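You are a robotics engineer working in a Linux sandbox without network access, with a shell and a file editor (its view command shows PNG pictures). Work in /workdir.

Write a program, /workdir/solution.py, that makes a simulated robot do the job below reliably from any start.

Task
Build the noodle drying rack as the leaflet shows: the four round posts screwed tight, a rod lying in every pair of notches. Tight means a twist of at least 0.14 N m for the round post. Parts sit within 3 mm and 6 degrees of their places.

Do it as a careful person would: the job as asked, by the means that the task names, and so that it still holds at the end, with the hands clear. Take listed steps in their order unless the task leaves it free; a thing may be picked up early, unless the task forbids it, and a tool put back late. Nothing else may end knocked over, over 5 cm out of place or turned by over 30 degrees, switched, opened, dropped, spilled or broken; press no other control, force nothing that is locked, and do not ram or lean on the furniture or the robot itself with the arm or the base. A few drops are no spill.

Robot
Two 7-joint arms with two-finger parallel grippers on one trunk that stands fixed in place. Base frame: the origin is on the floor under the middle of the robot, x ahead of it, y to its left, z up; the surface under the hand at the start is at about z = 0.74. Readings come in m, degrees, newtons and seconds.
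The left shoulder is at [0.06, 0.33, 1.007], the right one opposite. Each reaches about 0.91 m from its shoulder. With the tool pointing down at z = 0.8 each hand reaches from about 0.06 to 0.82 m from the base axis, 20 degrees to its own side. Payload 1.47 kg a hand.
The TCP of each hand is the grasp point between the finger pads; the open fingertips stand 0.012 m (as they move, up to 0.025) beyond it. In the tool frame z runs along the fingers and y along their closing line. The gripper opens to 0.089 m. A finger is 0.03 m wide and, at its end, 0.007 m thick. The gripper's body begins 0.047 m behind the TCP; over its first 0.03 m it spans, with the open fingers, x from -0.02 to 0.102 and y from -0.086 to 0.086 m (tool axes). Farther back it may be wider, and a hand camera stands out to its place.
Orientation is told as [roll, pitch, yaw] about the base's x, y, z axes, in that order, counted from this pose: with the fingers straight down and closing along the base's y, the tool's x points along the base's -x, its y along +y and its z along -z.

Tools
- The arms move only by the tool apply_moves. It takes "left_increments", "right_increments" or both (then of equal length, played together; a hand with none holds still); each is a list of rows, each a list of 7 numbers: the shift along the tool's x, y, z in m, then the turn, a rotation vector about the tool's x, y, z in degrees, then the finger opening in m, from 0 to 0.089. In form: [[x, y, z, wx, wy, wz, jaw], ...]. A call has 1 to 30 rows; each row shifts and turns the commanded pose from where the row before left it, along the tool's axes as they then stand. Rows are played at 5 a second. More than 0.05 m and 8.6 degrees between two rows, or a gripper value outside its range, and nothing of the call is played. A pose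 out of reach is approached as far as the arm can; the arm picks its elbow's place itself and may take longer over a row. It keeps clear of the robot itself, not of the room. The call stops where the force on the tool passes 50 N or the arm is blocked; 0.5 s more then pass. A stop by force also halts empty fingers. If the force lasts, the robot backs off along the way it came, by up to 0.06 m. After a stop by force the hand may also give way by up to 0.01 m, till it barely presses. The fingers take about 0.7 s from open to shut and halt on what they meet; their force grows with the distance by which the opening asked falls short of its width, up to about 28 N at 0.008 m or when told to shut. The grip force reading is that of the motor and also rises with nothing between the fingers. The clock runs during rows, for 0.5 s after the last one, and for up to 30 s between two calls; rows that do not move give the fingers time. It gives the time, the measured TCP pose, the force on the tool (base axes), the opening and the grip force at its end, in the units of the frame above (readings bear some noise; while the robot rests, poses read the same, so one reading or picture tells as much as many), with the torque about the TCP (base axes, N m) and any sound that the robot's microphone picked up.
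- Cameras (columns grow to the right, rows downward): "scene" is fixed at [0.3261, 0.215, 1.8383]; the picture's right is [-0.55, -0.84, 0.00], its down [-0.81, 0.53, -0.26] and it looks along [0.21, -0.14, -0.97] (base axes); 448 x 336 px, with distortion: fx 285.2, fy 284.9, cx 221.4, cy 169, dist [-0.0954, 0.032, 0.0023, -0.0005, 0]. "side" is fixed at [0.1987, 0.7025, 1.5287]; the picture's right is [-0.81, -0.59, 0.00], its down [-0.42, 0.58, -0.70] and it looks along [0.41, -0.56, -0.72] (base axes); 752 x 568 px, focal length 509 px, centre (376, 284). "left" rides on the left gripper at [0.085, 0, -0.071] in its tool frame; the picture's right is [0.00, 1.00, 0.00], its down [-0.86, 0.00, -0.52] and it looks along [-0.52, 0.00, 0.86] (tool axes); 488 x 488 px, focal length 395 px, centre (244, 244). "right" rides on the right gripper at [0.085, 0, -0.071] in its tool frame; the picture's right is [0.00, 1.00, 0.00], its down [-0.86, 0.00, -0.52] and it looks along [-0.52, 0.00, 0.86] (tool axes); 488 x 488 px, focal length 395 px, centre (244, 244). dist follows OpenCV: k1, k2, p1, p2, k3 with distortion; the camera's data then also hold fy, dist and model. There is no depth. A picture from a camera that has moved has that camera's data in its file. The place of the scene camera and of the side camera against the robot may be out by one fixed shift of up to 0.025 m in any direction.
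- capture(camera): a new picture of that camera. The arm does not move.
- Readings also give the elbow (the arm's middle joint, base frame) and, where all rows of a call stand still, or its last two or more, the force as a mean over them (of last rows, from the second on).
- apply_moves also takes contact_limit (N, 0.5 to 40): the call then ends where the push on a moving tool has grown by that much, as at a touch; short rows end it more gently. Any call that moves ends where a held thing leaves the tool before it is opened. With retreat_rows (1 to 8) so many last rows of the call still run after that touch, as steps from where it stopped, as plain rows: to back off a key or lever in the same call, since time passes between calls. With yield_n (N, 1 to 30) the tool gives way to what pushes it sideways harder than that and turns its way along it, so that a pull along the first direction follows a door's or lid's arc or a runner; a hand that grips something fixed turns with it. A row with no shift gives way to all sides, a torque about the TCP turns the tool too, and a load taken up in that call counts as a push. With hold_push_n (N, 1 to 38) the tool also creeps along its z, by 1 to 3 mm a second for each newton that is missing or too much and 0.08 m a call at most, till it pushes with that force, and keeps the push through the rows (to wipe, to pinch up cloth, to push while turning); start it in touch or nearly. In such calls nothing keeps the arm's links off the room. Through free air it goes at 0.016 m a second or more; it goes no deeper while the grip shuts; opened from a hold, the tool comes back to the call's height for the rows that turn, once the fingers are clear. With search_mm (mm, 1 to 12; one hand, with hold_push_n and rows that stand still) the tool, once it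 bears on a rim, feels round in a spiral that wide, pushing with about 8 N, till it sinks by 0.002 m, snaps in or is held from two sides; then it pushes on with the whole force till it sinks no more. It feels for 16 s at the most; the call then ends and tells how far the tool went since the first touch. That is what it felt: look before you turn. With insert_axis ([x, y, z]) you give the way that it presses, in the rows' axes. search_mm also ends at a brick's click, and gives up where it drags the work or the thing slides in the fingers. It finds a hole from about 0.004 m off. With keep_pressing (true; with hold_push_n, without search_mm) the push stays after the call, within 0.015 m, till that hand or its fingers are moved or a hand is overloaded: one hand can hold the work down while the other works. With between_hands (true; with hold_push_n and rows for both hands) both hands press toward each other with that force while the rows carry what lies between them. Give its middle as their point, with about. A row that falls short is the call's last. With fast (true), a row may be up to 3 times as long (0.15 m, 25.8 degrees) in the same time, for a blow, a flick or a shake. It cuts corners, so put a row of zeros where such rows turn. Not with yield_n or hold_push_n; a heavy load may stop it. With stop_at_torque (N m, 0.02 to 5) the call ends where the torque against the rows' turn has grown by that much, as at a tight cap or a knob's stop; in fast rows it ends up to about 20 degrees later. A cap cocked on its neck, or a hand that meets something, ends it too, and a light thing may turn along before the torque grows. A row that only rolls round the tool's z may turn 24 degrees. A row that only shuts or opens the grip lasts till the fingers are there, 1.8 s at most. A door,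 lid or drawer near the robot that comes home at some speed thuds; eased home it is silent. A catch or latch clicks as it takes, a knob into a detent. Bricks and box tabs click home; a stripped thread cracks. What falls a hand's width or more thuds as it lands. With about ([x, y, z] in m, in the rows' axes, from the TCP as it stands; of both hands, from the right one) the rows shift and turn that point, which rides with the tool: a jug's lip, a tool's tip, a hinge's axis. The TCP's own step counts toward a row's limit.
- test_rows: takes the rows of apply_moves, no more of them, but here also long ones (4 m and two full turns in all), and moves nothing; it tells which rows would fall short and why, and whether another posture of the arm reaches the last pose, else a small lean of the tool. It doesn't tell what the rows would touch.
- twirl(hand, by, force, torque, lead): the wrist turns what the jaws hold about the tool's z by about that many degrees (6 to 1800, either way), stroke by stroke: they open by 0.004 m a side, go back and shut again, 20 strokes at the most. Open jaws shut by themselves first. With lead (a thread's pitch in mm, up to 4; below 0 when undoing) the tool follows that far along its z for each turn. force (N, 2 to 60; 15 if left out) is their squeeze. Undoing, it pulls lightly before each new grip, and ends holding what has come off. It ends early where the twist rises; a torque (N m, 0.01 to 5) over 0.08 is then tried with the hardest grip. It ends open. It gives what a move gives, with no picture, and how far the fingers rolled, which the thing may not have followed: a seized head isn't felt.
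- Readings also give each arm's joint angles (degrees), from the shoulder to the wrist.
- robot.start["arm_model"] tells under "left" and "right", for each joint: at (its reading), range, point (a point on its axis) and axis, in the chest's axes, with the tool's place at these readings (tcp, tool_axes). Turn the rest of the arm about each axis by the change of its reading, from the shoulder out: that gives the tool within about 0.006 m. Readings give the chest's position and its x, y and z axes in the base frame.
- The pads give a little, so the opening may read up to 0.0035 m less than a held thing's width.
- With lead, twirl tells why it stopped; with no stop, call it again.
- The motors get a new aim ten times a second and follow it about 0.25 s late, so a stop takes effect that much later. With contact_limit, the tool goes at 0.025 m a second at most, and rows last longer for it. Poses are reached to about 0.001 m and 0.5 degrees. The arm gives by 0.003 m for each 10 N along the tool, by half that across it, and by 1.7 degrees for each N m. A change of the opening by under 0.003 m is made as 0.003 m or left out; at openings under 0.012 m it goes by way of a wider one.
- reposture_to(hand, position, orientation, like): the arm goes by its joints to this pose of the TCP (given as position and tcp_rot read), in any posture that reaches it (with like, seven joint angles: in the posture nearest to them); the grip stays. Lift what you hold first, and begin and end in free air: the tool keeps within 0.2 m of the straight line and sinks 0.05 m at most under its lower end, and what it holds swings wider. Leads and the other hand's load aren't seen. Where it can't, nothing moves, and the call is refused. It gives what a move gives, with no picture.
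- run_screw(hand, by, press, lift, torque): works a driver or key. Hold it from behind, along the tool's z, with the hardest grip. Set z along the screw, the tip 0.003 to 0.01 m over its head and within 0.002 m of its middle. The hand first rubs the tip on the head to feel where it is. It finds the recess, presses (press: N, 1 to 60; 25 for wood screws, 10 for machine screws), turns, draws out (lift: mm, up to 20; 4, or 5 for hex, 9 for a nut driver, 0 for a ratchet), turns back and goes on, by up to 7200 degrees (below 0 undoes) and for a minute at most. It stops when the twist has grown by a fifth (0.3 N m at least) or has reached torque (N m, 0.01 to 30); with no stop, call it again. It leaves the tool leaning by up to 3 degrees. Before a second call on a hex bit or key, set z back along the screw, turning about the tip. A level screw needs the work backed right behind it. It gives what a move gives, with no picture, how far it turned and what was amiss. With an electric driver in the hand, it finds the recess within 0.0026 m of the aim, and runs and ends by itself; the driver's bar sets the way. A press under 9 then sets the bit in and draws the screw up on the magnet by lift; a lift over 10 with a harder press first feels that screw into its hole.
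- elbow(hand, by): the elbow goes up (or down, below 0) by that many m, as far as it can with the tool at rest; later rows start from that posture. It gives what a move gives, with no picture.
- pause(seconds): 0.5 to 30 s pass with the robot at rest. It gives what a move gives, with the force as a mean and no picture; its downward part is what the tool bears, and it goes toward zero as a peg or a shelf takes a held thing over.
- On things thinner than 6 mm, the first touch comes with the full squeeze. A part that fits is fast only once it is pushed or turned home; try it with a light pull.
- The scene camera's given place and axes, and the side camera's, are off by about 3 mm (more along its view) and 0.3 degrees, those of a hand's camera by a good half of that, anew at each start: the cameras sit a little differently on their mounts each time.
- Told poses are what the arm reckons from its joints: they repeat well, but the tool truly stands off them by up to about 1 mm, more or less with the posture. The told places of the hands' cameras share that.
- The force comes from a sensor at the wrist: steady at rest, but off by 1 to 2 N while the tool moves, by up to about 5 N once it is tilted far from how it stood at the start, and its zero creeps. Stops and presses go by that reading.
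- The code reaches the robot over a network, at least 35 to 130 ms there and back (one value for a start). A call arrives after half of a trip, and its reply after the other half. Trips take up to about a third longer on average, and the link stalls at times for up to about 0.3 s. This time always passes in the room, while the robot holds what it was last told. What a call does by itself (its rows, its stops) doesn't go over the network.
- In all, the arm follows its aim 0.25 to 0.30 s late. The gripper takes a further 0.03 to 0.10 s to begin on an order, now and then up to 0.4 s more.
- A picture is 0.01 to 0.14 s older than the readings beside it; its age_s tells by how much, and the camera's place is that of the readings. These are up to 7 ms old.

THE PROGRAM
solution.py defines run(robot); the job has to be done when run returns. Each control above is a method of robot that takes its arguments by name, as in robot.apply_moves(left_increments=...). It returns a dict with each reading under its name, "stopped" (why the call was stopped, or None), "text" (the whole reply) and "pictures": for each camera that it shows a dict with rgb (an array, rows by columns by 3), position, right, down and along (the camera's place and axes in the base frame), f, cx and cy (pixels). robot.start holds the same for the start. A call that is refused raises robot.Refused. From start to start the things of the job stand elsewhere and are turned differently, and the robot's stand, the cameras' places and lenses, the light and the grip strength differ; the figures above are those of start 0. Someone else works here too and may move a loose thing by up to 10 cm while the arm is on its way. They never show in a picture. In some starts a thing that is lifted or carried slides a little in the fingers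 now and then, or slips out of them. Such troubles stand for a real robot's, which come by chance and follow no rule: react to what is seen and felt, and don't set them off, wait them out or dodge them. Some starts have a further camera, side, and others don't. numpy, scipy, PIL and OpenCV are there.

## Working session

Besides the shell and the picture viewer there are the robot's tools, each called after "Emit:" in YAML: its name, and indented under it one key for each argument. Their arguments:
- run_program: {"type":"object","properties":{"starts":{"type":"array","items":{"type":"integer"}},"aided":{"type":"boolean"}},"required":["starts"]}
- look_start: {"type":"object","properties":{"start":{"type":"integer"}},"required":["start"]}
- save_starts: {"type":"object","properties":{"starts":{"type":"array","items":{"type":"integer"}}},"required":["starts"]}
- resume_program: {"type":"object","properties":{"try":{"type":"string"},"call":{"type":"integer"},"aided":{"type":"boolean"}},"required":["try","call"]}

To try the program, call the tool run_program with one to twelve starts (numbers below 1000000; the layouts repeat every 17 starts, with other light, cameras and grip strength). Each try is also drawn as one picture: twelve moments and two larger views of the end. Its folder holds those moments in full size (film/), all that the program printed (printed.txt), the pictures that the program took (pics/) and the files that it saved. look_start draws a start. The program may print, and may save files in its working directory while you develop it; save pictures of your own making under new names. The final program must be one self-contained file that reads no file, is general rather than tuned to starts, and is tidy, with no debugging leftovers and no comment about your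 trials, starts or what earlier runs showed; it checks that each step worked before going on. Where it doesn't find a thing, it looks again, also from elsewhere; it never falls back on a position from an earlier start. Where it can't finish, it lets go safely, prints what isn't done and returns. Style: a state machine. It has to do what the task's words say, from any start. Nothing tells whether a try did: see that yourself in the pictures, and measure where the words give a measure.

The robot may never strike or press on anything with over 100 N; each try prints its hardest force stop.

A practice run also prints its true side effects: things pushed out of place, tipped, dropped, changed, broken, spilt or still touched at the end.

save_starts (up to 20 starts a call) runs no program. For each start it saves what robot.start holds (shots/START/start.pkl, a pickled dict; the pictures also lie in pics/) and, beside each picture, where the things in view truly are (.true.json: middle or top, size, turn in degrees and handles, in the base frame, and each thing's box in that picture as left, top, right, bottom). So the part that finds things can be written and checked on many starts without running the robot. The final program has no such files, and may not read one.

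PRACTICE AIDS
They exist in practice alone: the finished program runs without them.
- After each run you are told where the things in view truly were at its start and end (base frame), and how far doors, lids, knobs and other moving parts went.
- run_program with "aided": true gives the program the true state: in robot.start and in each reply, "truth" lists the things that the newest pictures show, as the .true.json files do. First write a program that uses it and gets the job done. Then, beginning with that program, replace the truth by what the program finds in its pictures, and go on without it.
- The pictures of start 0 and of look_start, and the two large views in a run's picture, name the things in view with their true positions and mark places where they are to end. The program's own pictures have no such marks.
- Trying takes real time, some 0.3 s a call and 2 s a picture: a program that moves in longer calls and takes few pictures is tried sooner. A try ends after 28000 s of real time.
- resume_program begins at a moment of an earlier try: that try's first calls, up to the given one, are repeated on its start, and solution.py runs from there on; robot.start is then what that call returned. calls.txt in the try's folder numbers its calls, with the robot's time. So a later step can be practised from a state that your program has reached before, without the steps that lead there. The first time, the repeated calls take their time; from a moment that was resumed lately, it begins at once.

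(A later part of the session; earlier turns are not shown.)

```bash
cd /workdir; cat src/f_plan.py
```

```text
# ---------------------------------------------------------------- planning

PAD = 0.011             # how far the fingertips reach past the line along which they hold a part
SHORT_PAD = 0.0065      # the same for a rod that is to be laid on the table
SHALLOW_PAD = -0.0035   # and for a part that is only tipped or swept
NARROW = 0.0065         # the least by which the fingers open wider than a part
ROOMY, TIGHT = 0.003, 0.0005        # the clearance that is wanted round the hand, and the least that will do
LIFT = 0.035            # the straight way up that frees a part from what holds it
HOVER = 0.07            # the height over a part from which the hand takes a look at it
TIPPING = 55.0
STROKE_STEP = 8
TILTS = (0, 8, -8, 15, -15, 22, -22, 30, -30, 38, -38, 46, -46)

# How a part is held: its width, the opening to approach with, places along it to hold it by (best first), further ones
# for laying it aside, the steps in which the fingers can go round it, and the turns that leave it looking the same.
Handling = namedtuple("Handling", "width opening holds spare_holds roll_step symmetries")
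Plan = namedtuple("Plan", "arm part grip opening goal cost")


def symmetries(roll_step, flips):
    rolls = range(0, 360, roll_step)
    return np.array([pose(rotation=turn(X, flip) @ turn(Z, roll)) for flip in flips for roll in rolls])


def on_axis(*heights, x=0.0):
    return [(x, 0.0, z) for z in heights]


POST_HOLDS = on_axis(POST - 0.016, POST - 0.028, POST - 0.042)
HANDLING = {
    SQUARE_POST: Handling(0.022, 0.037, POST_HOLDS, on_axis(0.035, 0.016), 90, symmetries(90, [0])),
    ROUND_POST: Handling(0.022, 0.037, POST_HOLDS, on_axis(0.035, 0.016), 15, symmetries(15, [0])),
    RAIL: Handling(0.022, 0.035, on_axis(0, 0.034, -0.034, x=0.0125), on_axis(0.06, -0.06, 0.085, -0.085, x=0.0125),
                   90, symmetries(360, [0, 180])),
    ROD: Handling(0.012, 0.021, on_axis(0, 0.025, -0.025, 0.05, -0.05, 0.075, -0.075),
                  on_axis(0.1, -0.1, 0.125, -0.125), 15, symmetries(15, [0, 180]))}


def grasps(scene, part, pad=PAD, anywhere=False):
    """Tool poses that hold the part with the fingertips clear of the ground, and a cost for each."""
    handling = HANDLING[part.shape]
    first_roll = heading(part.pose[2, :2]) + 90.0 if handling.roll_step < 90 else 0.0
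    tools, costs = [], []
    for roll in range(0, 360, handling.roll_step):
        closing = part.pose[:3, :3] @ toward(first_roll + roll)
        if abs(closing[2]) > (0.3 if handling.roll_step < 90 else 0.72):
            continue
        for tilt, (rank, hold) in itertools.product(TILTS, enumerate(handling.holds + anywhere * handling.spare_holds)):
            along = turn(closing, tilt) @ unit(closing * closing[2] - Z)
            tool = pose(carried(part.pose, hold) - (finger_tip(0.0) - pad) * along,
                        np.column_stack([np.cross(closing, along), closing, along]))
            back = max(0.002 - scene.headroom(tool, handling.opening), 0.0) / max(-along[2], 0.1)
            slant = abs(along @ part.pose[:3, 2])
            bite = (pad - back) * np.sqrt(max(1 - slant ** 2, 0.0)) + 0.015 * slant
            if bite > min(pad - 0.001, 0.004) and back < 0.015:
                tools.append(shifted(tool, -back * along))
                costs.append(0.3 * rank + 30.0 * back)
    return np.reshape(tools, (-1, 4, 4)), np.array(costs)


def strain(arm, tools):
    return np.maximum(arm.effort(tools), arm.effort(shifted(tools, LIFT * Z)))


def poised(tool, height=LIFT):
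    """The pose at this height over `tool` from which the fingers slide onto a part, even if they close on a slant."""
    return shifted(tool, height * Z - LIFT * tool[2, 1] * tool[:3, 1])


def access(scene, arm, tool, opening, obstacles):
    """The clearance of a hand on its way to `tool` and straight up from there."""
    way = [shifted(tool, height * Z) for height in (0.0, 0.02, 0.045, HOVER)]
    way += [poised(tool), poised(tool, HOVER)] if abs(tool[2, 1]) > 0.1 else []
    return min(scene.clearance(arm, step, opening, obstacles) for step in way)


def lies_under(part, balls, within=np.inf):
    """Whether any of the balls, but for those of pins and studs, is over the part and `within` that height of it."""
    own = part.balls()[:, None]
    rise = balls[:, 2] - own[..., 2]
    over = length(own[..., :2] - balls[:, :2]) < own[..., 3] + balls[:, 3] - 0.004
    return np.any(over & (rise > 0.008) & (rise < within) & (balls[:, 3] > 0.004))


def way_out(scene, arm, tool, opening, obstacles, load=None):
    """The level shift, mostly none at all, after which the hand can go straight up; None if it is shut in."""
    def room(step):
        return scene.clearance(arm, step, opening, obstacles, load)

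    least = min(room(tool) - 0.001, TIGHT)
    backward = heading(arm.wrist(tool) - (carried(tool, load.middle) if load else tool[:3, 3]))
    heights = np.arange(0.015, obstacles[:, 2].max() + 0.1 - tool[2, 3], 0.015)
    for distance, slant in [(0.0, 0), *itertools.product((0.03, 0.06, 0.1, 0.15, 0.22, 0.3), (0, 40, -40))]:
        way = distance * toward(backward + slant)
        steps = [share * way for share in np.linspace(1.0, 0.0, int(distance / 0.015), endpoint=False)]
        if (not distance or np.isfinite(arm.effort(shifted(tool, way)))) and all(
                room(shifted(tool, step)) > least for step in [way + height * Z for height in heights] + steps):
            return way
    return None


def room_to_pick(scene, arm, part, tool, obstacles, lifting=True):
    """The room round the hand and the opening that gives it; between close neighbours the fingers open less."""
    handling, ways = HANDLING[part.shape], []
    for opening in (handling.opening, handling.width + NARROW):
        ways.append((min(access(scene, arm, tool, opening, obstacles), (opening - handling.width) / 2,
                         hand_gap(hand_boxes(opening)[10:], tool, part.balls())), opening))
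        if not -0.005 < ways[0][0] < ROOMY:
            break
    room, opening = max(ways)
    load = Part(part.shape, inverse(tool) @ part.pose) if lifting else None
    if room > TIGHT and (lifting and lies_under(part, obstacles, LIFT + 0.02)
                         or way_out(scene, arm, shifted(tool, LIFT * Z), opening, obstacles, load) is None):
        return -1.0, opening
    return room, opening


def can_grip(scene, arms, part, room, pad=PAD, at=None):
    """Whether some arm can pick the part up with this much room, from where it is or from where the part `at` is."""
    tools, obstacles = grasps(scene, at or part, pad, anywhere=True)[0], scene.obstacles(part)
    return any(room_to_pick(scene, arm, at or part, tool, obstacles)[0] > room
               for arm in arms for tool in tools[np.isfinite(strain(arm, tools))])


def released(tool, shape):
    """The pose that lets go of a part without the lower finger sinking."""
    handling = HANDLING[shape]
    return shifted(tool, abs(tool[2, 1]) * (handling.opening - handling.width) / 2 * Z)


def plans(scene, arms, parts, goals, lifting=True, **manner):
    """Ways to bring one of `parts` to one of the poses `goals`, roomy and easy ones first."""
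    tables, totals = [], []
    for part in parts:
        tools, costs = grasps(scene, part, **manner)
        apart = max(scene.gap_to_base(part), 0.0)       # near parts go first, as the rack soon shuts them in
        for order, arm in enumerate(arms):
            cost = costs + strain(arm, tools) + scene.misgiving(tools) + 0.3 * order
            cost = cost + 1.5 * apart + 25.0 * min(apart, 0.12)
            picks = tools[np.isfinite(cost)]
            places = goals @ (inverse(part.pose) @ picks)[:, None]
            total = cost[np.isfinite(cost), None] + strain(arm, places) + scene.misgiving(places)
            tables += [(arm, part, picks, places, *index) for index in np.argwhere(np.isfinite(total))]
            totals += total[np.isfinite(total)].tolist()
    obstacles = {part: scene.obstacles(part) for part in parts}

    @functools.lru_cache(maxsize=None)
    def room_at(arm, part, tool):
        return room_to_pick(scene, arm, part, np.frombuffer(tool).reshape(4, 4), obstacles[part], lifting)

    order, tight = np.argsort(totals), []
    for index in order:
        arm, part, picks, places, pick, place = tables[index]
        room, opening = room_at(arm, part, picks[pick].tobytes())
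        if room > TIGHT:
            letting_go = released(places[pick, place], part.shape)
            room = min(room, access(scene, arm, letting_go, HANDLING[part.shape].opening, obstacles[part]))
            plan = Plan(arm, part, inverse(picks[pick]) @ part.pose, opening, goals[place], totals[index])
            if room > ROOMY and opening == HANDLING[part.shape].opening:
                yield plan
            elif room > TIGHT:
                tight.append(plan)
            if tight and totals[index] > tight[0].cost + 2.0:
                yield tight.pop(0)
    yield from tight


def resting_places(scene, part, rotation, near, aloof=False):
    """Poses of the part, with these axes or turned about the vertical, on bare level ground; nearest first.

    If `aloof`, places that are far from other parts and neither near the base nor behind it come first.
    """
    space, places = scene.open_space(part), []
    spots = Survey.grid[::12, ::12].reshape(-1, 2)
    remote = np.maximum(np.min([length(spots - shoulder[:2]) for shoulder in SHOULDERS.values()], 0) - 0.68, 0.0)
    for angle in range(0, 360, 30):
        axes = turn(Z, angle) @ rotation
        footprint = np.pad(spots, ((0, 0), (0, 1)))[:, None] + part.shape.balls[:, :3] @ axes.T
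        room = space[Ground.cells(footprint)].min(1)
        costs = length(spots - near[:2]) + (3.0 + 9.0 * aloof) * remote
        costs -= 8.0 * np.minimum(room, 0.075 if aloof else 0.05)
        for reach in (0.0, 0.15) if aloof else ():
            costs -= 6.0 * np.minimum(outside_base(scene.base.pose, footprint - reach * X).min(1), 0.09)
        for spot, cost in zip(spots[room > 0.022], costs[room > 0.022]):
            height = scene.height(np.append(spot, 0.0)) - np.min(part.shape.edges[:, 0] @ axes[2])
            places.append((cost, pose([*spot, height], axes)))
    return [place for _, place in sorted(places, key=lambda entry: entry[0])]


def detours(scene, arms, part, goals=None, clear_of=None):
    """Ways to put a part on a bare spot from where it can go to one of `goals`, or else out of the way (of `clear_of`).

    A rail that lies on its side is tipped up, or else taken to where there is room for that.
    """
    variants = HANDLING[part.shape].symmetries[::max(1, 90 // HANDLING[part.shape].roll_step // 2)]
    rest = np.eye(3) if part.pose[2, 2] > 0.9 and part.shape in STANDING and goals is None else LYING
    if part.shape is RAIL and rail_roll(part.pose) > 60.0:
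        rest = LYING @ turn(Z, 90.0 * round(rail_roll(part.pose) / 90.0))
        places = resting_places(scene, part, rest @ turn(Z, -TIPPING), part.middle, aloof=goals is None)[:400:2]
        if places:
            tipped = (np.array(places)[:, None] @ variants).reshape(-1, 4, 4)
            yield from plans(scene, arms, [part], tipped, pad=SHALLOW_PAD)
        goals = None
    pad = SHORT_PAD if part.shape is ROD else PAD
    if not can_grip(scene, arms, part, TIGHT, pad):
        return
    near = part.middle if goals is None else (part.middle + scene.base.middle) / 2
    places = (place for place in resting_places(scene, part, rest, near, aloof=goals is None)
              if not clear_of or overlap(Part(part.shape, place), clear_of) < -0.09)
    for place in itertools.islice(places, 0, 420, 7):
        start, part.pose = part.pose, place
        useful = goals is None or next(plans(scene, arms, [part], goals), None)
        part.pose = start
        if useful:
            yield from itertools.islice(plans(scene, arms, [part], place @ variants, pad=pad, anywhere=True), 2)


def blockers(scene, arms, parts):
    """The movable parts that keep the hand from `parts`, each with the one it shuts in; the freest grasp first."""
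    ranked = []
    for part, arm in itertools.product(parts, arms):
        neighbours = [other for other in scene.loose + scene.free_rods()
                      if other is not part and overlap(part, other) > -0.16]
        fixed, opening = scene.obstacles(part, *neighbours), HANDLING[part.shape].opening
        tools, costs = grasps(scene, part, anywhere=True)
        costs = costs + strain(arm, tools)
        feasible = np.argsort(costs)[:np.isfinite(costs).sum()]
        for index in feasible[::1 + len(feasible) // 100]:
            if access(scene, arm, tools[index], opening, fixed) > ROOMY:
                group = [other for other in neighbours if lies_under(part, other.balls())
                         or access(scene, arm, tools[index], opening, other.balls()) < ROOMY]
                ranked += [(len(group) + 0.3 * costs[index], other, part) for other in group]
    return list(dict.fromkeys(entry[1:] for entry in sorted(ranked, key=lambda entry: entry[0])))


def sweeps(scene, arms, part, where):
    """The poses a little to the side of `where` at which the lying part could be gripped."""
    for distance in (0.012, -0.012, 0.018, -0.018):
        moved = Part(part.shape, shifted(where, distance * unit(np.cross(Z, where[:3, 2]))))
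        if scene.part_clearance(moved, scene.obstacles(part)) > -0.003 and can_grip(scene, arms, part, TIGHT, at=moved):
            yield moved.pose


def nudges(scene, arms, parts):
    """Ways to sweep parts that lie too close to a ledge or a neighbour away from it, between the open fingers."""
    for part in parts:
        if abs(part.pose[2, 2]) < 0.5 and not can_grip(scene, arms, part, TIGHT):
            for goal in sweeps(scene, arms, part, part.pose):
                yield from plans(scene, arms, [part], goal[None], lifting=False, pad=SHALLOW_PAD, anywhere=True)


def shoving_tools(scene, part, way):
    """Tool poses with the closed fingertips behind the lying part, low enough to push it the whole `way`."""
    ahead, aside = unit(way), unit(np.cross(Z, way))
    points = carried(part.pose, part.shape.edges[:, 0])
    behind = part.middle + (np.min((points - part.middle) @ ahead) - 0.008) * ahead
    core = np.array([[*behind + distance * ahead, 0.0] for distance in np.arange(-0.02, 0.02, 0.003)])
    for spin, sideways, forward, offset in itertools.product(range(0, 360, 90), (0, 12, -12, 24, -24, 34, -34, 44, -44),
                                                             (0, 15, 30), (0.0, 0.004, -0.004, 0.008, -0.008)):
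        rotation = hand_rotation(heading(ahead) + spin, sideways * aside + forward * ahead)
        tips = behind + offset * aside - np.abs(ahead @ rotation[:, :2]) @ (0.015, 0.007) * ahead
        tool = pose(tips - finger_tip(0.0) * rotation[:, 2], rotation)
        headroom = min(scene.headroom(shifted(tool, share * way), 0.0) for share in np.linspace(0, 1, 5))
        tool[2, 3] += max(0.002 - headroom, -0.003)
        miss = hand_gap(hand_boxes(0.0)[:4], shifted(tool, 0.02 * ahead), core)
        if miss < 0.003:
            yield tool, 100.0 * abs(offset) + 500.0 * miss


def shoves_along(scene, arms, part, way):
    """Ways to push the lying part by the shift `way`, roomy and easy ones first."""
    obstacles, options = scene.obstacles(part), []
    for (tool, cost), arm in itertools.product(shoving_tools(scene, part, way), arms):
        cost = cost + strain(arm, np.array([tool, shifted(tool, way)])).max() + scene.misgiving(tool)
        if np.isfinite(cost):
            options.append((cost, arm, tool))
    options.sort(key=lambda option: option[0])
    for room, (cost, arm, tool) in itertools.product((ROOMY, 3 * TIGHT), options):
        if all(access(scene, arm, shifted(tool, share * way), 0.0, obstacles) > room for share in np.linspace(0, 1, 9)):
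            yield Plan(arm, part, inverse(tool) @ part.pose, 0.0, shifted(part.pose, way), cost)


def shoves(scene, arms, parts):
    """Ways to push parts lengthwise from where they cannot be gripped to where they can be gripped or swept."""
    for part in parts:
        if abs(part.pose[2, 2]) > 0.2 or can_grip(scene, arms, part, ROOMY):
            continue
        obstacles, axis, open_ways = scene.obstacles(part), unit(part.pose[:3, 2] * (1, 1, 0)), {-1, 1}
        for distance, sign in itertools.product(np.arange(0.03, 0.3, 0.02), (-1, 1)):
            way = sign * distance * axis
            moved = Part(part.shape, shifted(part.pose, way))
            if moved.middle[0] < scene.ground.edge + 0.05 or scene.part_clearance(moved, obstacles) < -0.005:
                open_ways.discard(sign)
            if sign not in open_ways or not can_grip(scene, arms, part, TIGHT, SHALLOW_PAD, at=moved):
                continue
            roomy = can_grip(scene, arms, part, ROOMY, at=moved)
            if roomy or next(sweeps(scene, arms, part, moved.pose), None) is not None:
                open_ways.discard(sign)
                yield from shoves_along(scene, arms, part, way)


def come_to_rest(shape, where):
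    """Where a part ends up that is let go at this pose: a rail that leans on an edge falls over."""
    if shape is not RAIL:
        return where
    corners = carried(where, RAIL.edges[:, 0])
    fall = rail_roll(where) - 90.0 * np.floor((rail_roll(where) + 10.0) / 90.0)
    return turned(where, corners[corners[:, 2].argmin()], unit(np.cross(where[:3, 0], Z)), fall)


def sag_room(scene, arm, tools, obstacles):
    """The gap that the held part keeps at these tool poses even if it slides and tips."""
    loads = [Part(arm.load.shape, tool @ arm.load.pose) for tool in tools]
    return min(scene.part_clearance(load, obstacles, sagging=True) for load in loads)


def route(scene, arm, goal, step):
    """Poses from here to `goal`, by the lowest way over the things in between."""
    start, obstacles = arm.aim, scene.obstacles()
    opening = round(arm.read("width"), 3)
    wanted = min(0.015, *(scene.clearance(arm, end, opening, obstacles, arm.load) - 0.002 for end in (start, goal)))
    heights = np.arange(max(start[2, 3], goal[2, 3]), max(start[2, 3], goal[2, 3], 1.19) + 0.01, 0.025)
    ways = [way_out(scene, arm, end, opening, obstacles, arm.load) for end in (start, goal)]
    out, back = ([shifted(end, way)] if np.any(way) else [] for end, way in zip((start, goal), ways))
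    best, least_lack = None, np.inf
    for height in heights if arm.load else (0.0, *heights):
        gates = (out or [start]) + (back or [goal])
        over = [shifted(gate, (height - gate[2, 3]) * Z) for gate in gates if height > gate[2, 3] + 0.002]
        poses = arm.path([corner for corner in out + over + back for _ in range(2)] + [goal], step, 7.5)
        poses = [arm.within_reach(tool) for tool in poses[:-1]] + [goal]
        lack = max(wanted - min(scene.clearance(arm, tool, opening, obstacles, arm.load) for tool in poses), 0.0)
        if arm.load:
            level = [tool for tool in poses if tool[2, 3] > height - 0.003]
            lack += 0.1 * max(0.003 - sag_room(scene, arm, level, obstacles), 0.0)
        if lack < least_lack - 0.0005 or lack == 0.0:
            best, least_lack = poses, lack
        if lack == 0.0:
            break
    return best


def lookout(scene, arm, slot, place, other_side):
    """The lowest safe tool pose beside the way down to `place` from which the camera sees past the held part.

    The part is not held nearer to the table's edge than it has to be.
    """
    ahead, aside = unit(place[:3, :2].T * (1, 1, 0))
    spots = [shifted(place, distance * ahead + side * aside)
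             for distance in {ROD: [0.06], RAIL: [0.03]}.get(slot.shape, [0.0, 0.03]) for side in (-0.04, 0.04)]
    risks = np.array([arm.stretch(spot) / 10 + max(scene.ground.edge + 0.13 - spot[0, 3], 0.0) for spot in spots])
    options = itertools.product(slot.entry + np.arange(0.035, 0.22, 0.01), zip(-risks if other_side else risks, spots))
    obstacles, opening = scene.obstacles(), round(arm.read("width"), 3)
    best, best_room = None, -np.inf
    for height, (_, spot) in sorted(options, key=lambda option: option[0] + option[1][0]):
        tools = [arm.within_reach(shifted(tool, height * Z)) for tool in (spot, place)]
        room = min(sag_room(scene, arm, tools, obstacles),
                   *(scene.clearance(arm, tool, opening, obstacles) for tool in tools))
        if room > best_room:
            best, best_room = tools[0], room
        if room > 0.004:
            break
    return best


def strokes(scene, arm, post):
    """The tool poses of the longest easy stroke that screws the standing round post down."""
    hold, obstacles = carried(post.pose, POST_HOLDS[0]), scene.obstacles(post)
    opening, outward = HANDLING[ROUND_POST].opening, arm.bearing(hold)

    def usable(tool):
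        reachable = np.isfinite(arm.effort(shifted(tool, 0.015 * Z)))
        return reachable and scene.clearance(arm, tool, opening, obstacles) > ROOMY

    def swing(tool, angles):
        return list(itertools.takewhile(usable, (turned(tool, hold, Z, angle) for angle in angles)))

    best, best_merit = [], -np.inf
    for lean in TILTS[:1] + TILTS[1::2]:
        rotation = hand_rotation(180.0 + outward, lean * toward(outward))
        middle = pose(hold - (finger_tip(0.0) - PAD) * rotation[:, 2], rotation)
        back = swing(middle, range(0, 101, STROKE_STEP))
        stroke = back[::-1] + swing(middle, range(-STROKE_STEP, -101, -STROKE_STEP)) if back else []
        if len(stroke) > 3 and len(stroke) - 0.45 * lean > best_merit:
            best, best_merit = stroke, len(stroke) - 0.45 * lean
    return best


PUSH_OPENING = 0.07
Push = namedtuple("Push", "arm tools base")


def awkwardness(scene, arms, bases):
    """For each pose of the base, how hard its top places are for the arms that have the parts at hand."""
    total = np.zeros(len(bases))
    for slot in scene.slots[10:]:
        tools, costs = grasps(scene, Part(slot.shape, scene.base.pose @ slot.place))
        tools = bases[:, None] @ (inverse(scene.base.pose) @ tools[costs < 0.2])
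        total += np.minimum(strain(scene.supplier(arms, slot.shape), tools).min(1), 25.0)
    return total


def base_room(scene, base):
    """The margin that the base at this pose keeps from the table's edge, the trays and loose parts."""
    rim = carried(base, BASE.edges[:, 0])
    parts = np.vstack([part.balls() for part in scene.loose] + [[0, 0, 0, 0]])
    return min(rim[:, 0].min() - scene.ground.edge + 0.015, scene.ground.room[Ground.cells(rim)].min() - 0.012,
               np.min(outside_base(base, parts[:, :3]) - parts[:, 3]) - 0.025)


def pushes(scene, arms):
    """Ways to slide the base, with two fingertips on one side, to where the rack is easier to build."""
    base, slides = scene.base.pose, []
    room = min(base_room(scene, base) - 0.001, 0.0)
    for side, slant, distance, spin in itertools.product(range(4), (-18, -9, 0, 9, 18), np.arange(0.02, 0.13, 0.01),
                                                         (-14, -7, 0, 7, 14)):
        depth, width = np.roll(BASE_HALF, side)
        inward, along = base[:3, :3] @ toward(90 * side), base[:3, :3] @ toward(90 * side + 90)
        # where on that side a push gives this motion, for a plate that rubs evenly all over
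        offset = -(0.1 ** 2 * np.radians(spin) / distance + depth * toward(slant)[1]) / toward(slant)[0]
        steps = [turned(shifted(base, share * distance * turn(Z, slant + share * spin / 2) @ inward),
                        base[:3, 3] + share * distance * turn(Z, slant + share * spin / 2) @ inward, Z, share * spin)
                 for share in np.linspace(0.0, 1.0, 5)]
        if abs(offset) < width - 0.055 and all(base_room(scene, step) > room for step in steps[:0:-1]):
            contact = base[:3, 3] - depth * inward + offset * along
            slides.append((contact, inward, steps, 10 * distance + 0.03 * abs(spin)))
    costs = awkwardness(scene, arms, np.array([slide[2][-1] for slide in slides] + [base]))
    costs[:-1] += [slide[3] + 5.0 for slide in slides]
    obstacles = scene.obstacles(scene.base)
    for index in itertools.takewhile(lambda index: index < len(slides), np.argsort(costs)):
        contact, inward, steps, _ = slides[index]
        for lean, arm, flip in itertools.product((0, 10, 18, 25, 32, 38), arms, (0, 180)):
            rotation = hand_rotation(heading(inward) + flip, -lean * inward)
            low = max(scene.height(contact - 0.03 * inward), TABLE) + 0.006
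            corner = contact - (BASE_TOP - low) * (np.tan(np.radians(lean)) * inward + Z)
            front = turn(np.cross(Z, inward), lean) @ inward
            tool = pose(corner - finger_tip(PUSH_OPENING) * rotation[:, 2] - 0.015 * front, rotation)
            tools = [shifted(tool, -0.014 * inward)] + [step @ inverse(base) @ tool for step in steps]
            if (np.isfinite(strain(arm, np.array(tools))).all()
                    and access(scene, arm, tools[0], PUSH_OPENING, obstacles) > 0.004
                    and all(hand_gap(hand_boxes(PUSH_OPENING), tool, obstacles) > 0.004 for tool in tools)):
                yield Push(arm, tools, steps[-1])
                break
```

```bash
cd /workdir; cat src/g_states.py
```

```text
# ---------------------------------------------------------------- the state machine

class State(enum.Enum):
    START = "raise the hands out of the way"
    SURVEY = "look over the table and find the parts"
    SHIFT_BASE = "slide the base to where its far places can be reached"
    CHOOSE = "take the next place in the leaflet's order and plan for it"
    APPROACH = "go over the part and look at it"
    NUDGE = "sweep the part away from a ledge"
    SHOVE = "push the part out of a narrow place"
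    GRASP = "take the part"
    CARRY = "bring it over its place and look at both"
    SEAT = "lower it into its place by feel"
    PUT_DOWN = "lay it on a bare spot instead"
    ADJUST = "shift a seated part to the middle of its place"
    CHECK = "look whether it sits"
    TIGHTEN = "screw a round post down"
    INSPECT = "measure the rack after a step of the leaflet"
    RECOVER = "get clear after a move was stopped"
    FINISH = "take the hands away and report"
    DONE = "return"


SURVEY_POINTS = ((0.50, 0.46), (0.71, 0.46), (0.71, 0.26), (0.50, 0.26), (0.50, 0.06), (0.71, 0.06))
SLIGHTLY_WOUND, BADLY_WOUND = 22.0, 65.0
SEATING_FORCE = 8.0     # newtons
FULL_TWIST, GOOD_TWIST, LEAST_TWIST = 0.2, 0.17, 0.14       # newton metres
TURNING_GRIP, MOST_TURNS, MOST_STROKES = 0.016, 7, 80
MAX_ATTEMPTS, MAX_SURVEYS, MAX_HALTS = 14, 20, 20


class Builder:
    """Each state is the method of its name, which does its work, checks it and returns the next state."""

    def __init__(self, robot):
        self.robot = robot
        self.arms = [Arm(robot, "right"), Arm(robot, "left")]       # the one at work comes first
        self.scene = Scene()
        self.slot, self.plan, self.purpose = None, None, None       # the purpose is the state that the plan leads to
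        self.goal, self.sighting = None, None       # the held part's pose in its slot, and a close look's correction
        self.inspected = 1          # the last step of the leaflet that was seen to be right
        self.surveys, self.fruitless, self.halts, self.shifts = 0, 0, 0, 0

    def run(self):
        state = State.START
        while state is not State.DONE:
            try:
                state = getattr(self, state.name.lower())()
            except Exception as trouble:        # whatever went wrong, the hand has to get clear
                print(f"stopped while trying to {state.value}: {trouble}")
                self.halts += 1
                if state is State.FINISH:
                    state = self.report()
                else:
                    state = State.RECOVER if self.halts < MAX_HALTS + 5 else State.FINISH

    # ------------------------------------------------------------ moves and looks that several states use

    @property
    def arm(self):
        return self.arms[0]

    def travel(self, goal):
        arm = self.arm
        if self.scene.ground:
            arm.follow(route(self.scene, arm, goal, 0.02 if arm.load else 0.035))
        else:
            arm.move(goal, step=0.035)

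    def head_for(self, goal):
        """Travels as near as the arm gets to `goal`, or to a roomy place above it, and relaxes the arm there."""
        arm, scene = self.arm, self.scene
        arm.jaw = arm.jaw if arm.load else JAW_OPEN
        while (scene.ground and goal[2, 3] < 1.2
               and scene.clearance(arm, goal, JAW_OPEN, scene.obstacles(), arm.load) < 0.045):
            goal = arm.within_reach(shifted(goal, 0.02 * Z))
        with contextlib.suppress(OutOfReach):
            self.travel(goal)
            if SLIGHTLY_WOUND < arm.winding < BADLY_WOUND:
                arm.unwind()

    def park(self):
        """Takes the hand aside and high up, where even a badly wound arm has room to relax."""
        arm = self.arm
        rotation = hand_rotation(180.0 + 20.0 * arm.side, (15.0, 0.0))
        for _ in range(2):
            self.head_for(pose(np.array([0.42, 0.5 * arm.side, 1.2]) - rotation @ CAMERA, rotation))
            if arm.winding < BADLY_WOUND or arm.pose[2, 3] < 1.1:
                break
            arm.unwind()

    def use(self, arm):
        if arm is not self.arm or arm.winding > BADLY_WOUND:
            self.park()
        if arm is not self.arm:
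            self.arms.reverse()

    def snapshot_from(self, camera):
        self.head_for(self.arm.overhead(np.asarray(camera)))
        return self.arm.snapshot()

    def rack_views(self, offsets=((-1, -1), (-1, 1), (1, 1), (1, -1))):
        top = max(part.balls()[:, 2].max() for part in self.scene.rack())
        middle = self.scene.base.middle * (1, 1, 0) + max(top + 0.32, 1.15) * Z - 0.03 * X
        return [self.arm.view(self.snapshot_from(middle + 0.064 * np.array([x, y, 0]))) for x, y in offsets]

    def find_rack(self):
        """Looks from above for a rack that may have moved; tells whether it was seen."""
        views = self.rack_views()
        return self.scene.find_base(views) and self.scene.refit_rack(views)

    def calibrate(self, snapshots):
        """Finds how the camera sits on the hand, from views of the base with the hand turned three ways."""
        arm, base = self.arm, self.scene.base
        outward = arm.bearing(base.middle)
        spot = arm.shoulder + min(length((base.middle - arm.shoulder)[:2]), 0.64) * toward(outward)
        arm.move(pose([*spot[:2], 1.05], hand_rotation(180.0 + outward)), step=0.035)
        views = []
        for spin in (-120.0, 0.0, 120.0):
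            arm.move(pose([*spot[:2], 0.96], hand_rotation(180.0 + outward + spin)), step=0.035)
            views.append(arm.view())
        arm.rise(0.1)
        views += [arm.view(snapshot) for snapshot in snapshots]
        found = fit([base], views, [], base.pose, [0.003, 0.003, 0, 0, 0, 1.0],
                    mount_spread=[0.0015, 0.0015, 0.004, 0.2, 0.2, 0.2])
        if found.score > FAIR_FIT:
            arm.mount, base.pose = arm.mount @ found.mount, found.motion @ base.pose

    def let_go(self, shape):
        """Opens the fingers and draws them back."""
        arm = self.arm
        arm.jaw, arm.load = HANDLING[shape].opening, None
        tool = released(arm.aim, shape)
        arm.play([tool] * 3)
        arm.move(arm.within_reach(tool @ pose(-0.03 * Z)), step=0.008)
        arm.rise(HOVER - 0.025)

    def lose_sight_of(self, part):
        print(f"a {part.shape.name} is not where it was seen")
        self.scene.forget(part)
        self.scene.mirages.append(part)
        return State.SURVEY

    # ------------------------------------------------------------ the states

    def start(self):
        for _ in range(2):
            self.arms.reverse()
            self.arm.jaw = JAW_OPEN
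            self.arm.rise(max(1.08 - self.arm.pose[2, 3], 0.0))
            self.park()
        return State.SURVEY

    def survey(self):
        scene, first = self.scene, self.scene.ground is None
        if self.surveys == MAX_SURVEYS:
            return State.FINISH
        elsewhere = 0.05 * toward(137.0 * self.surveys) * (self.surveys > 0)
        self.surveys += 1
        snapshots = {}
        for arm in list(self.arms):
            self.use(arm)
            snapshots[arm] = [self.snapshot_from(elsewhere + (x, y * arm.side, 1.19)) for x, y in SURVEY_POINTS]

        def views():
            return [arm.view(snapshot) for arm in self.arms for snapshot in snapshots[arm]]

        if first:
            for arm in self.arms:
                arm.balance = white_balance([picture for picture, _ in snapshots[arm]])
            if not scene.find_base(views()):
                return State.SURVEY
            for arm in list(self.arms):
                self.use(arm)
                self.calibrate(snapshots[arm])
            scene.take_stock(views())
            scene.ground = Ground(views(), scene.base, scene.loose)
            scene.note_holders()
        else:
            if not scene.refit_rack(views(), 0.004, 1.5):
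                return State.SURVEY
            close_views = self.rack_views()
            scene.refit_rack(close_views)
            scene.review(close_views)
            scene.take_stock(views() + close_views)
        missing = {shape.name: scene.missing(shape) for shape in STOCK if scene.missing(shape) > 0}
        self.fruitless = self.fruitless + 1 if missing else 0
        if missing:
            print(f"not found: {missing}")
        return State.SURVEY if 0 < self.fruitless < 3 else State.SHIFT_BASE

    def shift_base(self):
        scene = self.scene
        if self.shifts == 4 or len(scene.rack()) > 1:
            return State.CHOOSE
        for push in itertools.islice(pushes(scene, list(self.arms)), 12):
            self.use(push.arm)
            if self.arm.can_follow([shifted(push.tools[0], LIFT * Z), *push.tools]):
                break
        else:
            return State.CHOOSE
        self.shifts += 1
        arm = self.arm
        arm.jaw = PUSH_OPENING
        self.travel(arm.within_reach(shifted(push.tools[0], HOVER * Z)))
        if scene.sight_rack(arm.view(), scene.base.middle) is not None:
            arm.move(shifted(push.tools[0], LIFT * Z))
            if not arm.feel_through(push.tools[0]):
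                arm.play(arm.path(push.tools[1:], 0.005, 2.0), contact_limit=30)
                scene.move_rack(arm.pose @ inverse(push.tools[1]))
                arm.move(arm.within_reach(arm.pose @ inverse(push.tools[1]) @ push.tools[0]), step=0.005)
            arm.rise(HOVER)
        return State.SHIFT_BASE if self.find_rack() else State.SURVEY

    def choose(self):
        scene = self.scene
        unfinished = [slot for slot in scene.slots if not slot.done]
        step = min((slot.step for slot in unfinished), default=scene.slots[-1].step + 1)
        self.inspected = min(self.inspected, step - 1)
        if self.inspected < step - 1:
            return State.INSPECT
        if not unfinished:
            return State.FINISH
        slot = self.slot = max((slot for slot in unfinished if slot.step == step), key=lambda slot: (
            bool(slot.part or scene.occupants(slot)),
            length(scene.target(slot)[:3, 3] - scene.supplier(self.arms, slot.shape).shoulder)))
        if slot.correction is not None:
            slot.corrections += 1
        elif slot.attempts >= MAX_ATTEMPTS:
            return State.FINISH
        else:
            slot.attempts += 1
            if slot.part:
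                return State.TIGHTEN
        for self.purpose, options in self.ways_to_fill(slot):
            for self.plan in itertools.islice(options, 25):
                pick, place = np.array([self.plan.part.pose, self.plan.goal]) @ inverse(self.plan.grip)
                self.use(self.plan.arm)
                if self.arm.can_follow([poised(pick), pick, shifted(place, LIFT * Z), place]):
                    return State.APPROACH
        print(f"{slot}: no way to get a part there")
        if slot.part:
            slot.correction, slot.corrections = None, MAX_CORRECTIONS
            return State.CHOOSE
        slot.attempts += 2
        scene.loose = [part for part in scene.loose if part.shape is not slot.shape]        # they are looked for afresh
        return State.SURVEY

    def ways_to_fill(self, slot):
        """Groups of plans, each with its purpose; what lies in the slot or astray is moved first."""
        scene, arms, occupants = self.scene, list(self.arms), self.scene.occupants(slot)
        if slot.part:
            goal = shifted(slot.part.pose, slot.correction)
            yield State.ADJUST, plans(scene, arms, [slot.part], goal[None], lifting=False)
            return
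        goals = scene.target(slot) @ HANDLING[slot.shape].symmetries
        stock = [part for part in scene.loose if part.shape is slot.shape]
        strays = [part for part in stock if scene.is_astray(part)]
        if slot.attempts == 1:      # before the rack grows in the way
            yield State.NUDGE, nudges(scene, arms, stock)
        for parts in [occupants] if occupants else [strays, stock] if 0 < len(strays) < len(stock) else [stock]:
            if len(occupants) <= 1:
                yield State.CARRY, plans(scene, arms, [part for part in parts if part in stock], goals)
            for part in parts:
                yield State.PUT_DOWN, detours(scene, arms, part, None if occupants else goals)
            yield State.NUDGE, nudges(scene, arms, parts)
            for blocker, part in blockers(scene, arms, parts)[:6]:
                if blocker not in scene.loose:
                    scene.shut_in = part
                yield State.PUT_DOWN, detours(scene, arms, blocker, clear_of=part)
            yield State.SHOVE, shoves(scene, arms, parts)

    def approach(self):
        arm, scene, part = self.arm, self.scene, self.plan.part
        if part.shape is ROD:       # its ends, and the second rail, are out of sight from close by
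            if not scene.refit_rack(self.rack_views([(0, 0)])):
                return State.SURVEY
            where = scene.measure(part, [arm.view(self.snapshot_from(part.middle + 0.33 * Z - 0.02 * X))], 0.003, 0.7)
            if where is None:
                return self.lose_sight_of(part)
            part.pose = where
        arm.jaw = self.plan.opening
        self.travel(arm.within_reach(poised(part.pose @ inverse(self.plan.grip), HOVER)))
        if not self.follow_with_eye(part, 0.003):
            return self.lose_sight_of(part)
        return self.purpose if self.purpose in (State.NUDGE, State.SHOVE) else State.GRASP

    def follow_with_eye(self, part, shift):
        """Corrects the part's pose by a close look; tells whether it is there, or may be there behind others."""
        view = self.arm.view()
        if len(view.outline([part], self.scene.others(part))[0]) < 30:
            return True
        where = self.scene.measure(part, [view], shift, 2.5)
        if where is not None:
            lengthwise = (where[:3, 3] - part.pose[:3, 3]) @ where[:3, 2] if part.shape is ROD else 0.0
            part.pose = shifted(where, -lengthwise * where[:3, 2])
        return where is not None

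    def straddle(self):
        """Lowers the fingers to their planned place at the part."""
        arm, pick = self.arm, self.plan.part.pose @ inverse(self.plan.grip)
        if arm.feel_through(arm.within_reach(poised(pick, HOVER - 0.015)), poised(pick), pick):
            if arm.pose[2, 3] - pick[2, 3] > 0.004:
                raise Halted("the fingers met something on the way down")
            arm.rise(0.0015)

    def nudge(self):
        arm, part = self.arm, self.plan.part
        across = unit(np.cross(Z, part.pose[:3, 2]))
        way = across * ((self.plan.goal - part.pose)[:3, 3] @ across)
        play = unit(way) * (self.plan.opening - HANDLING[part.shape].width) / 2
        self.straddle()
        if arm.feel_through(shifted(arm.aim, -0.008 * Z), force=TOUCH - 1.0, step=0.0007):
            arm.rise(0.001)
        start = arm.pose
        arm.feel_through(shifted(arm.aim, way + play), step=0.002)
        arm.move(shifted(arm.aim, -play), step=0.002)
        part.pose = shifted(part.pose, (arm.pose - start)[:3, 3] * (1, 1, 0))
        arm.rise(HOVER)
        return State.CHOOSE if self.follow_with_eye(part, 0.004) else self.lose_sight_of(part)

    def shove(self):
        arm, plan = self.arm, self.plan
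        self.straddle()
        arm.feel_through(plan.goal @ inverse(plan.grip), force=SEATING_FORCE)
        arm.rise(HOVER)
        self.scene.forget(plan.part)
        return State.SURVEY

    def grasp(self):
        arm, part, grip = self.arm, self.plan.part, self.plan.grip
        self.straddle()
        if not self.follow_with_eye(part, 0.0015):
            arm.rise(HOVER)
            return self.lose_sight_of(part)
        aside = (part.pose @ inverse(grip) - arm.pose)[:3, 3] @ arm.pose[:3, 1]
        if abs(aside) > 0.001:
            arm.move(arm.aim @ pose(aside * Y))
        arm.set_jaw(0.0)
        if not self.grips(part):
            self.scene.mirages.append(part)
            arm.set_jaw(self.plan.opening)
            raise Halted("the fingers did not close on the part")
        if self.purpose is not State.ADJUST:
            self.scene.forget(part)
            arm.load = Part(part.shape, inverse(arm.pose) @ part.pose)
            arm.rise(LIFT)
            self.confirm_hold()
        return self.purpose

    def grips(self, part):
        return abs(self.arm.read("width") - HANDLING[part.shape].width) < 0.0045

    def confirm_hold(self):
        if not self.grips(self.arm.load):
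            raise Halted("the fingers lost their hold")

    def adjust(self):
        arm, slot = self.arm, self.slot
        start, lifted = arm.pose, shifted(arm.aim, 0.0015 * (slot.shape is ROD) * Z)
        arm.feel_through(lifted, shifted(lifted, slot.correction), force=TOUCH + 2.0, step=0.002)
        slot.part.pose, slot.correction = shifted(slot.part.pose, (arm.pose - start)[:3, 3] * (1, 1, 0)), None
        self.let_go(slot.shape)
        return State.CHECK

    def carry(self):
        self.use(self.arm)
        view = self.sight_goal()
        if self.sighting is None:       # the rack has been moved, or the camera looks past it
            if not self.find_rack():
                return self.set_aside(near=self.plan.part.middle)
            view = self.sight_goal()
            self.sighting = np.eye(4) if self.sighting is None else self.sighting
        if self.slot.shape is ROD:      # a rod that has tipped in the fingers is levelled by the rails
            lengthwise = (self.sighting @ self.goal - self.goal)[:3, 3] @ self.goal[:3, 2]
            self.sighting = shifted(self.sighting, -lengthwise * self.goal[:3, 2])
        elif self.load_has_slid(view) and not self.can_set_down(self.goal):
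            return self.set_aside()
        return State.SEAT

    def sight_goal(self):
        """Brings the held part beside its slot and measures the rack from there; returns the view."""
        arm, scene, slot = self.arm, self.scene, self.slot
        goals = scene.target(slot) @ HANDLING[slot.shape].symmetries
        self.goal = goals[nearest(goals, self.plan.goal)]
        self.travel(lookout(scene, arm, slot, self.goal @ inverse(arm.load.pose), slot.attempts % 2 == 0))
        view = arm.view()
        self.sighting = scene.sight_rack(view, self.goal[:3, 3], within=0.12 if slot.shape in STANDING else 0.2)
        return view

    def load_has_slid(self, view):
        """Measures how the part sits in the fingers; tells whether it has slid or tipped there."""
        arm = self.arm
        view.in_hand = view.in_hand[:1]
        held, grip = Part(arm.load.shape, arm.pose @ arm.load.pose), arm.pose @ pose((finger_tip(0.0) - PAD) * Z)
        best = firm = fit([held], [view], [], grip, [0.001, 0.0007, 0.001, 0.5, 1.0, 0.5])
        tipped = [(tip, 4.0, 0.1) for tip in (9, -9, 18, -18, 27, -27)]
        for tip, play, margin in [(0, 1.0, 0.03), (0, 4.0, 0.08), *tipped]:
            guess = shifted(turned(np.eye(4), grip[:3, 3], grip[:3, 1], tip), -0.004 * Z)
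            found = fit([Part(held.shape, guess @ held.pose)], [view], [], grip, [0.004, 0.0007, 0.004, 0.5, play, 0.5])
            sunk = (found.motion @ guess @ grip - grip)[2, 3] < 0.0005
            if sunk and found.score > max(best.score + 0.01, firm.score + margin):
                best = found._replace(motion=found.motion @ guess)
            if play > 1.0 and best.score > 0.6:
                break
        if best.score > FAIR_FIT:
            arm.load.pose = inverse(arm.pose) @ best.motion @ held.pose
        return best is not firm

    def can_set_down(self, goal):
        """Whether the hand can bring its load to the pose `goal` and open there."""
        arm, scene, shape = self.arm, self.scene, self.arm.load.shape
        tool = goal @ inverse(arm.load.pose)
        return (np.isfinite(strain(arm, tool))
                and access(scene, arm, released(tool, shape), HANDLING[shape].opening, scene.obstacles()) > TIGHT)

    def seat(self):
        arm, slot = self.arm, self.slot
        rest = THREAD if slot.shape is ROUND_POST else 0.0
        goal = shifted(self.sighting @ self.goal, rest * Z)
        place, depth = goal @ inverse(arm.load.pose), slot.entry - rest
        allowed = depth + 0.013 if slot.shape is ROD else min(depth / 2, 0.006)     # a rod may hang low in the fingers

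        def gap():
            return (arm.pose @ arm.load.pose - goal)[2, 3]

        top = max((arm.aim - place)[2, 3], depth + 0.02)
        way = [arm.within_reach(shifted(place, height * Z)) for height in (top, *np.linspace(top, depth + 0.006, 4))]
        if not arm.feel_through(*way, force=SEATING_FORCE, step=0.005):
            arm.feel_through(shifted(place, -0.006 * Z), force=SEATING_FORCE, step=0.002)
        if self.grips(slot) and allowed < gap() < depth + 0.004:
            allowed = min(allowed, 0.35 * gap())        # the fingers give a little even if the part stays on a rim
            arm.play([arm.aim] * 5, hold_push_n=SEATING_FORCE, search_mm=4, insert_axis=(-arm.pose[2, :3]).tolist())
        self.confirm_hold()
        if gap() > allowed:
            print(f"{slot}: it does not go in")
            pushed_back = max(depth - 0.004 - gap(), 0.0) * (slot.shape in STANDING)
            arm.load.pose = shifted(arm.load.pose, pushed_back * arm.pose[2, :3])
            arm.rise(LIFT)
            return self.try_again()
        slot.fill(Part(slot.shape, shifted(self.goal, rest * Z)))
        self.let_go(slot.shape)
        return State.CHECK

    def try_again(self):
        self.slot.attempts += 1
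        if self.purpose is State.PUT_DOWN or self.slot.attempts % 4 == 0 or self.halts >= MAX_HALTS:
            return self.set_aside()
        return State.CARRY

    def set_aside(self, near=None):
        """Plans to put the held part on a bare spot, a new one after each halt, or else back where it was."""
        arm = self.arm
        held, goal = Part(arm.load.shape, arm.pose @ arm.load.pose), self.plan.part.pose
        near = held.middle if near is None else near
        places = filter(self.can_set_down, resting_places(self.scene, held, self.plan.goal[:3, :3], near))
        for place in itertools.islice(places, 3 * self.halts, 3 * self.halts + 60, 4):
            tool = place @ inverse(arm.load.pose)
            if arm.can_follow([shifted(tool, LIFT * Z), tool]):
                goal = place
                break
        self.plan, self.purpose = self.plan._replace(goal=goal), State.PUT_DOWN
        return State.PUT_DOWN

    def put_down(self):
        arm = self.arm
        tool = self.plan.goal @ inverse(arm.load.pose)
        self.travel(arm.within_reach(shifted(tool, LIFT * Z)))
        if not arm.feel_through(shifted(tool, 0.006 * Z)):
            arm.feel_through(shifted(tool, -0.003 * Z), force=TOUCH - 1.0, step=0.001)
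        part = Part(arm.load.shape, come_to_rest(arm.load.shape, arm.pose @ arm.load.pose))
        self.scene.loose.append(part)
        self.let_go(part.shape)
        views = [arm.view(self.snapshot_from(part.middle * (1, 1, 0) + (-0.03, y, 1.19))) for y in (-0.08, 0.08)]
        return State.CHOOSE if self.scene.locate(part, views, 0.004, 1.5) else self.lose_sight_of(part)

    def check(self):
        slot = self.slot
        where = self.scene.measure(slot.part, [self.arm.view()], 0.002, 1.0)
        if where is None or self.scene.misplacement(slot, Part(slot.shape, where)) > TOLERANCE[slot.shape] + 0.002:
            return State.INSPECT
        return State.CHOOSE

    def tighten(self):
        scene, slot = self.scene, self.slot
        ways = {arm: strokes(scene, arm, slot.part) for arm in self.arms}
        self.use(max(ways, key=lambda arm: len(ways[arm]) * (1 + (arm is self.arm))))
        arm, stroke, opening = self.arm, ways[self.arm], HANDLING[ROUND_POST].opening
        if not stroke:
            return State.SURVEY
        arm.jaw = opening
        self.travel(arm.within_reach(shifted(stroke[len(stroke) // 2], HOVER * Z)))
        where = scene.measure(slot.part, [arm.view()], 0.002, 0.0)
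        if where is None:
            return State.SURVEY
        axis = Part(ROUND_POST, where).middle
        aside = (axis - slot.part.middle) * (1, 1, 0)
        stroke = [shifted(tool, aside - (THREAD / 2 + PITCH * STROKE_STEP * k / 360) * Z)
                  for k, tool in enumerate(stroke)]
        descent = [arm.within_reach(shifted(stroke[len(stroke) // 2], height * Z)) for height in (0.05, 0.03, 0.0)]
        if arm.feel_through(*descent):
            raise Halted("the fingers met something on the way down")
        turns, wanted = 0.0, GOOD_TWIST
        for _ in range(MOST_STROKES):
            arm.follow(stroke[nearest(stroke, arm.pose)::-1])
            arm.set_jaw(TURNING_GRIP)
            stopped = arm.play(stroke[1:], stop_at_torque=0.14)
            gripping = arm.twist(axis)
            arm.set_jaw(opening)
            turns += STROKE_STEP * nearest(stroke, arm.pose) / 360
            if gripping - arm.twist(axis) > 0.06 or turns > THREAD / PITCH + (-0.4 if stopped else 0.8):
                slot.tight = self.final_twist(stroke, axis) > wanted
                wanted = max(wanted - 0.01, LEAST_TWIST)
            if slot.tight or turns > MOST_TURNS:
                break
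        if slot.tight:
            slot.part.pose = shifted(slot.part.pose, (scene.target(slot) - slot.part.pose)[2, 3] * Z)
        else:
            print(f"{slot}: it does not get tight")
            slot.attempts += 2
        self.let_go(ROUND_POST)
        return State.CHECK if slot.tight else State.INSPECT

    def final_twist(self, stroke, axis):
        """Turns the post on in small steps, with the hardest grip; returns the largest twist that it took."""
        arm = self.arm
        reached = nearest(stroke, arm.pose)
        first = max(min(reached, len(stroke) - 7), 0)

        def twist_at(angle):
            tool = turned(stroke[first], axis, Z, -angle)
            arm.play(arm.path([tool], 0.01, 7.5) + [tool] * 3)
            return arm.twist(axis)

        arm.follow(stroke[first:reached + 1][::-1])
        unloaded, twists = twist_at(0), {}
        arm.set_jaw(0.0)
        for angle in range(3, min(48, STROKE_STEP * (len(stroke) - first - 1)) + 1, 3):
            twists[angle] = twist_at(angle)
            if twists[angle] - unloaded > FULL_TWIST:
                break
        arm.set_jaw(HANDLING[ROUND_POST].opening)
        peak = max(twists, key=twists.get)
        return twists[peak] - twist_at(peak)        # the sensor's zero changes with the posture

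    def inspect(self):
        scene, count = self.scene, len(self.scene.others())
        views = self.rack_views()
        if not scene.refit_rack(views):
            return State.SURVEY
        scene.review(views)
        self.inspected = min((slot.step - 1 for slot in scene.slots if not slot.done), default=scene.slots[-1].step)
        return State.CHOOSE if len(scene.others()) == count else State.SURVEY

    def recover(self):
        arm = self.arm
        arm.play([arm.aim] * 2)
        if arm.load and arm.read("width") < HANDLING[arm.load.shape].width - 0.0045:
            print(f"a {arm.load.shape.name} slipped out of the fingers")
            arm.load = None
        else:
            self.scene.snags.append(arm.pose)
        if not arm.load and arm.jaw < 0.02:
            arm.set_jaw(arm.read("width") + 0.015)
        arm.rise(0.03 if arm.load else HOVER)
        if not arm.load:
            return State.SURVEY if self.halts < MAX_HALTS else State.FINISH
        if arm.winding > SLIGHTLY_WOUND:
            self.park()
        return self.try_again()

    def finish(self):
        arm = self.arm
        if arm.load:        # it is lowered until it rests on something
            with contextlib.suppress(OutOfReach):
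                arm.feel_through(shifted(arm.aim, (TABLE - arm.aim[2, 3]) * Z))
            self.let_go(arm.load.shape)
        self.park()
        return self.report()

    def report(self):
        faults = []
        for slot in self.scene.slots:
            if not slot.part:
                faults.append(f"{slot} is missing")
            elif self.scene.misplacement(slot, slot.part) > 0.003:
                faults.append(f"{slot} is out of its place")
            elif slot.shape is ROUND_POST and not slot.tight:
                faults.append(f"{slot} is not tight")
        print("\n".join(f"not done: {fault}" for fault in faults) or "the rack is built")
        return State.DONE


def run(robot):
    Builder(robot).run()
```

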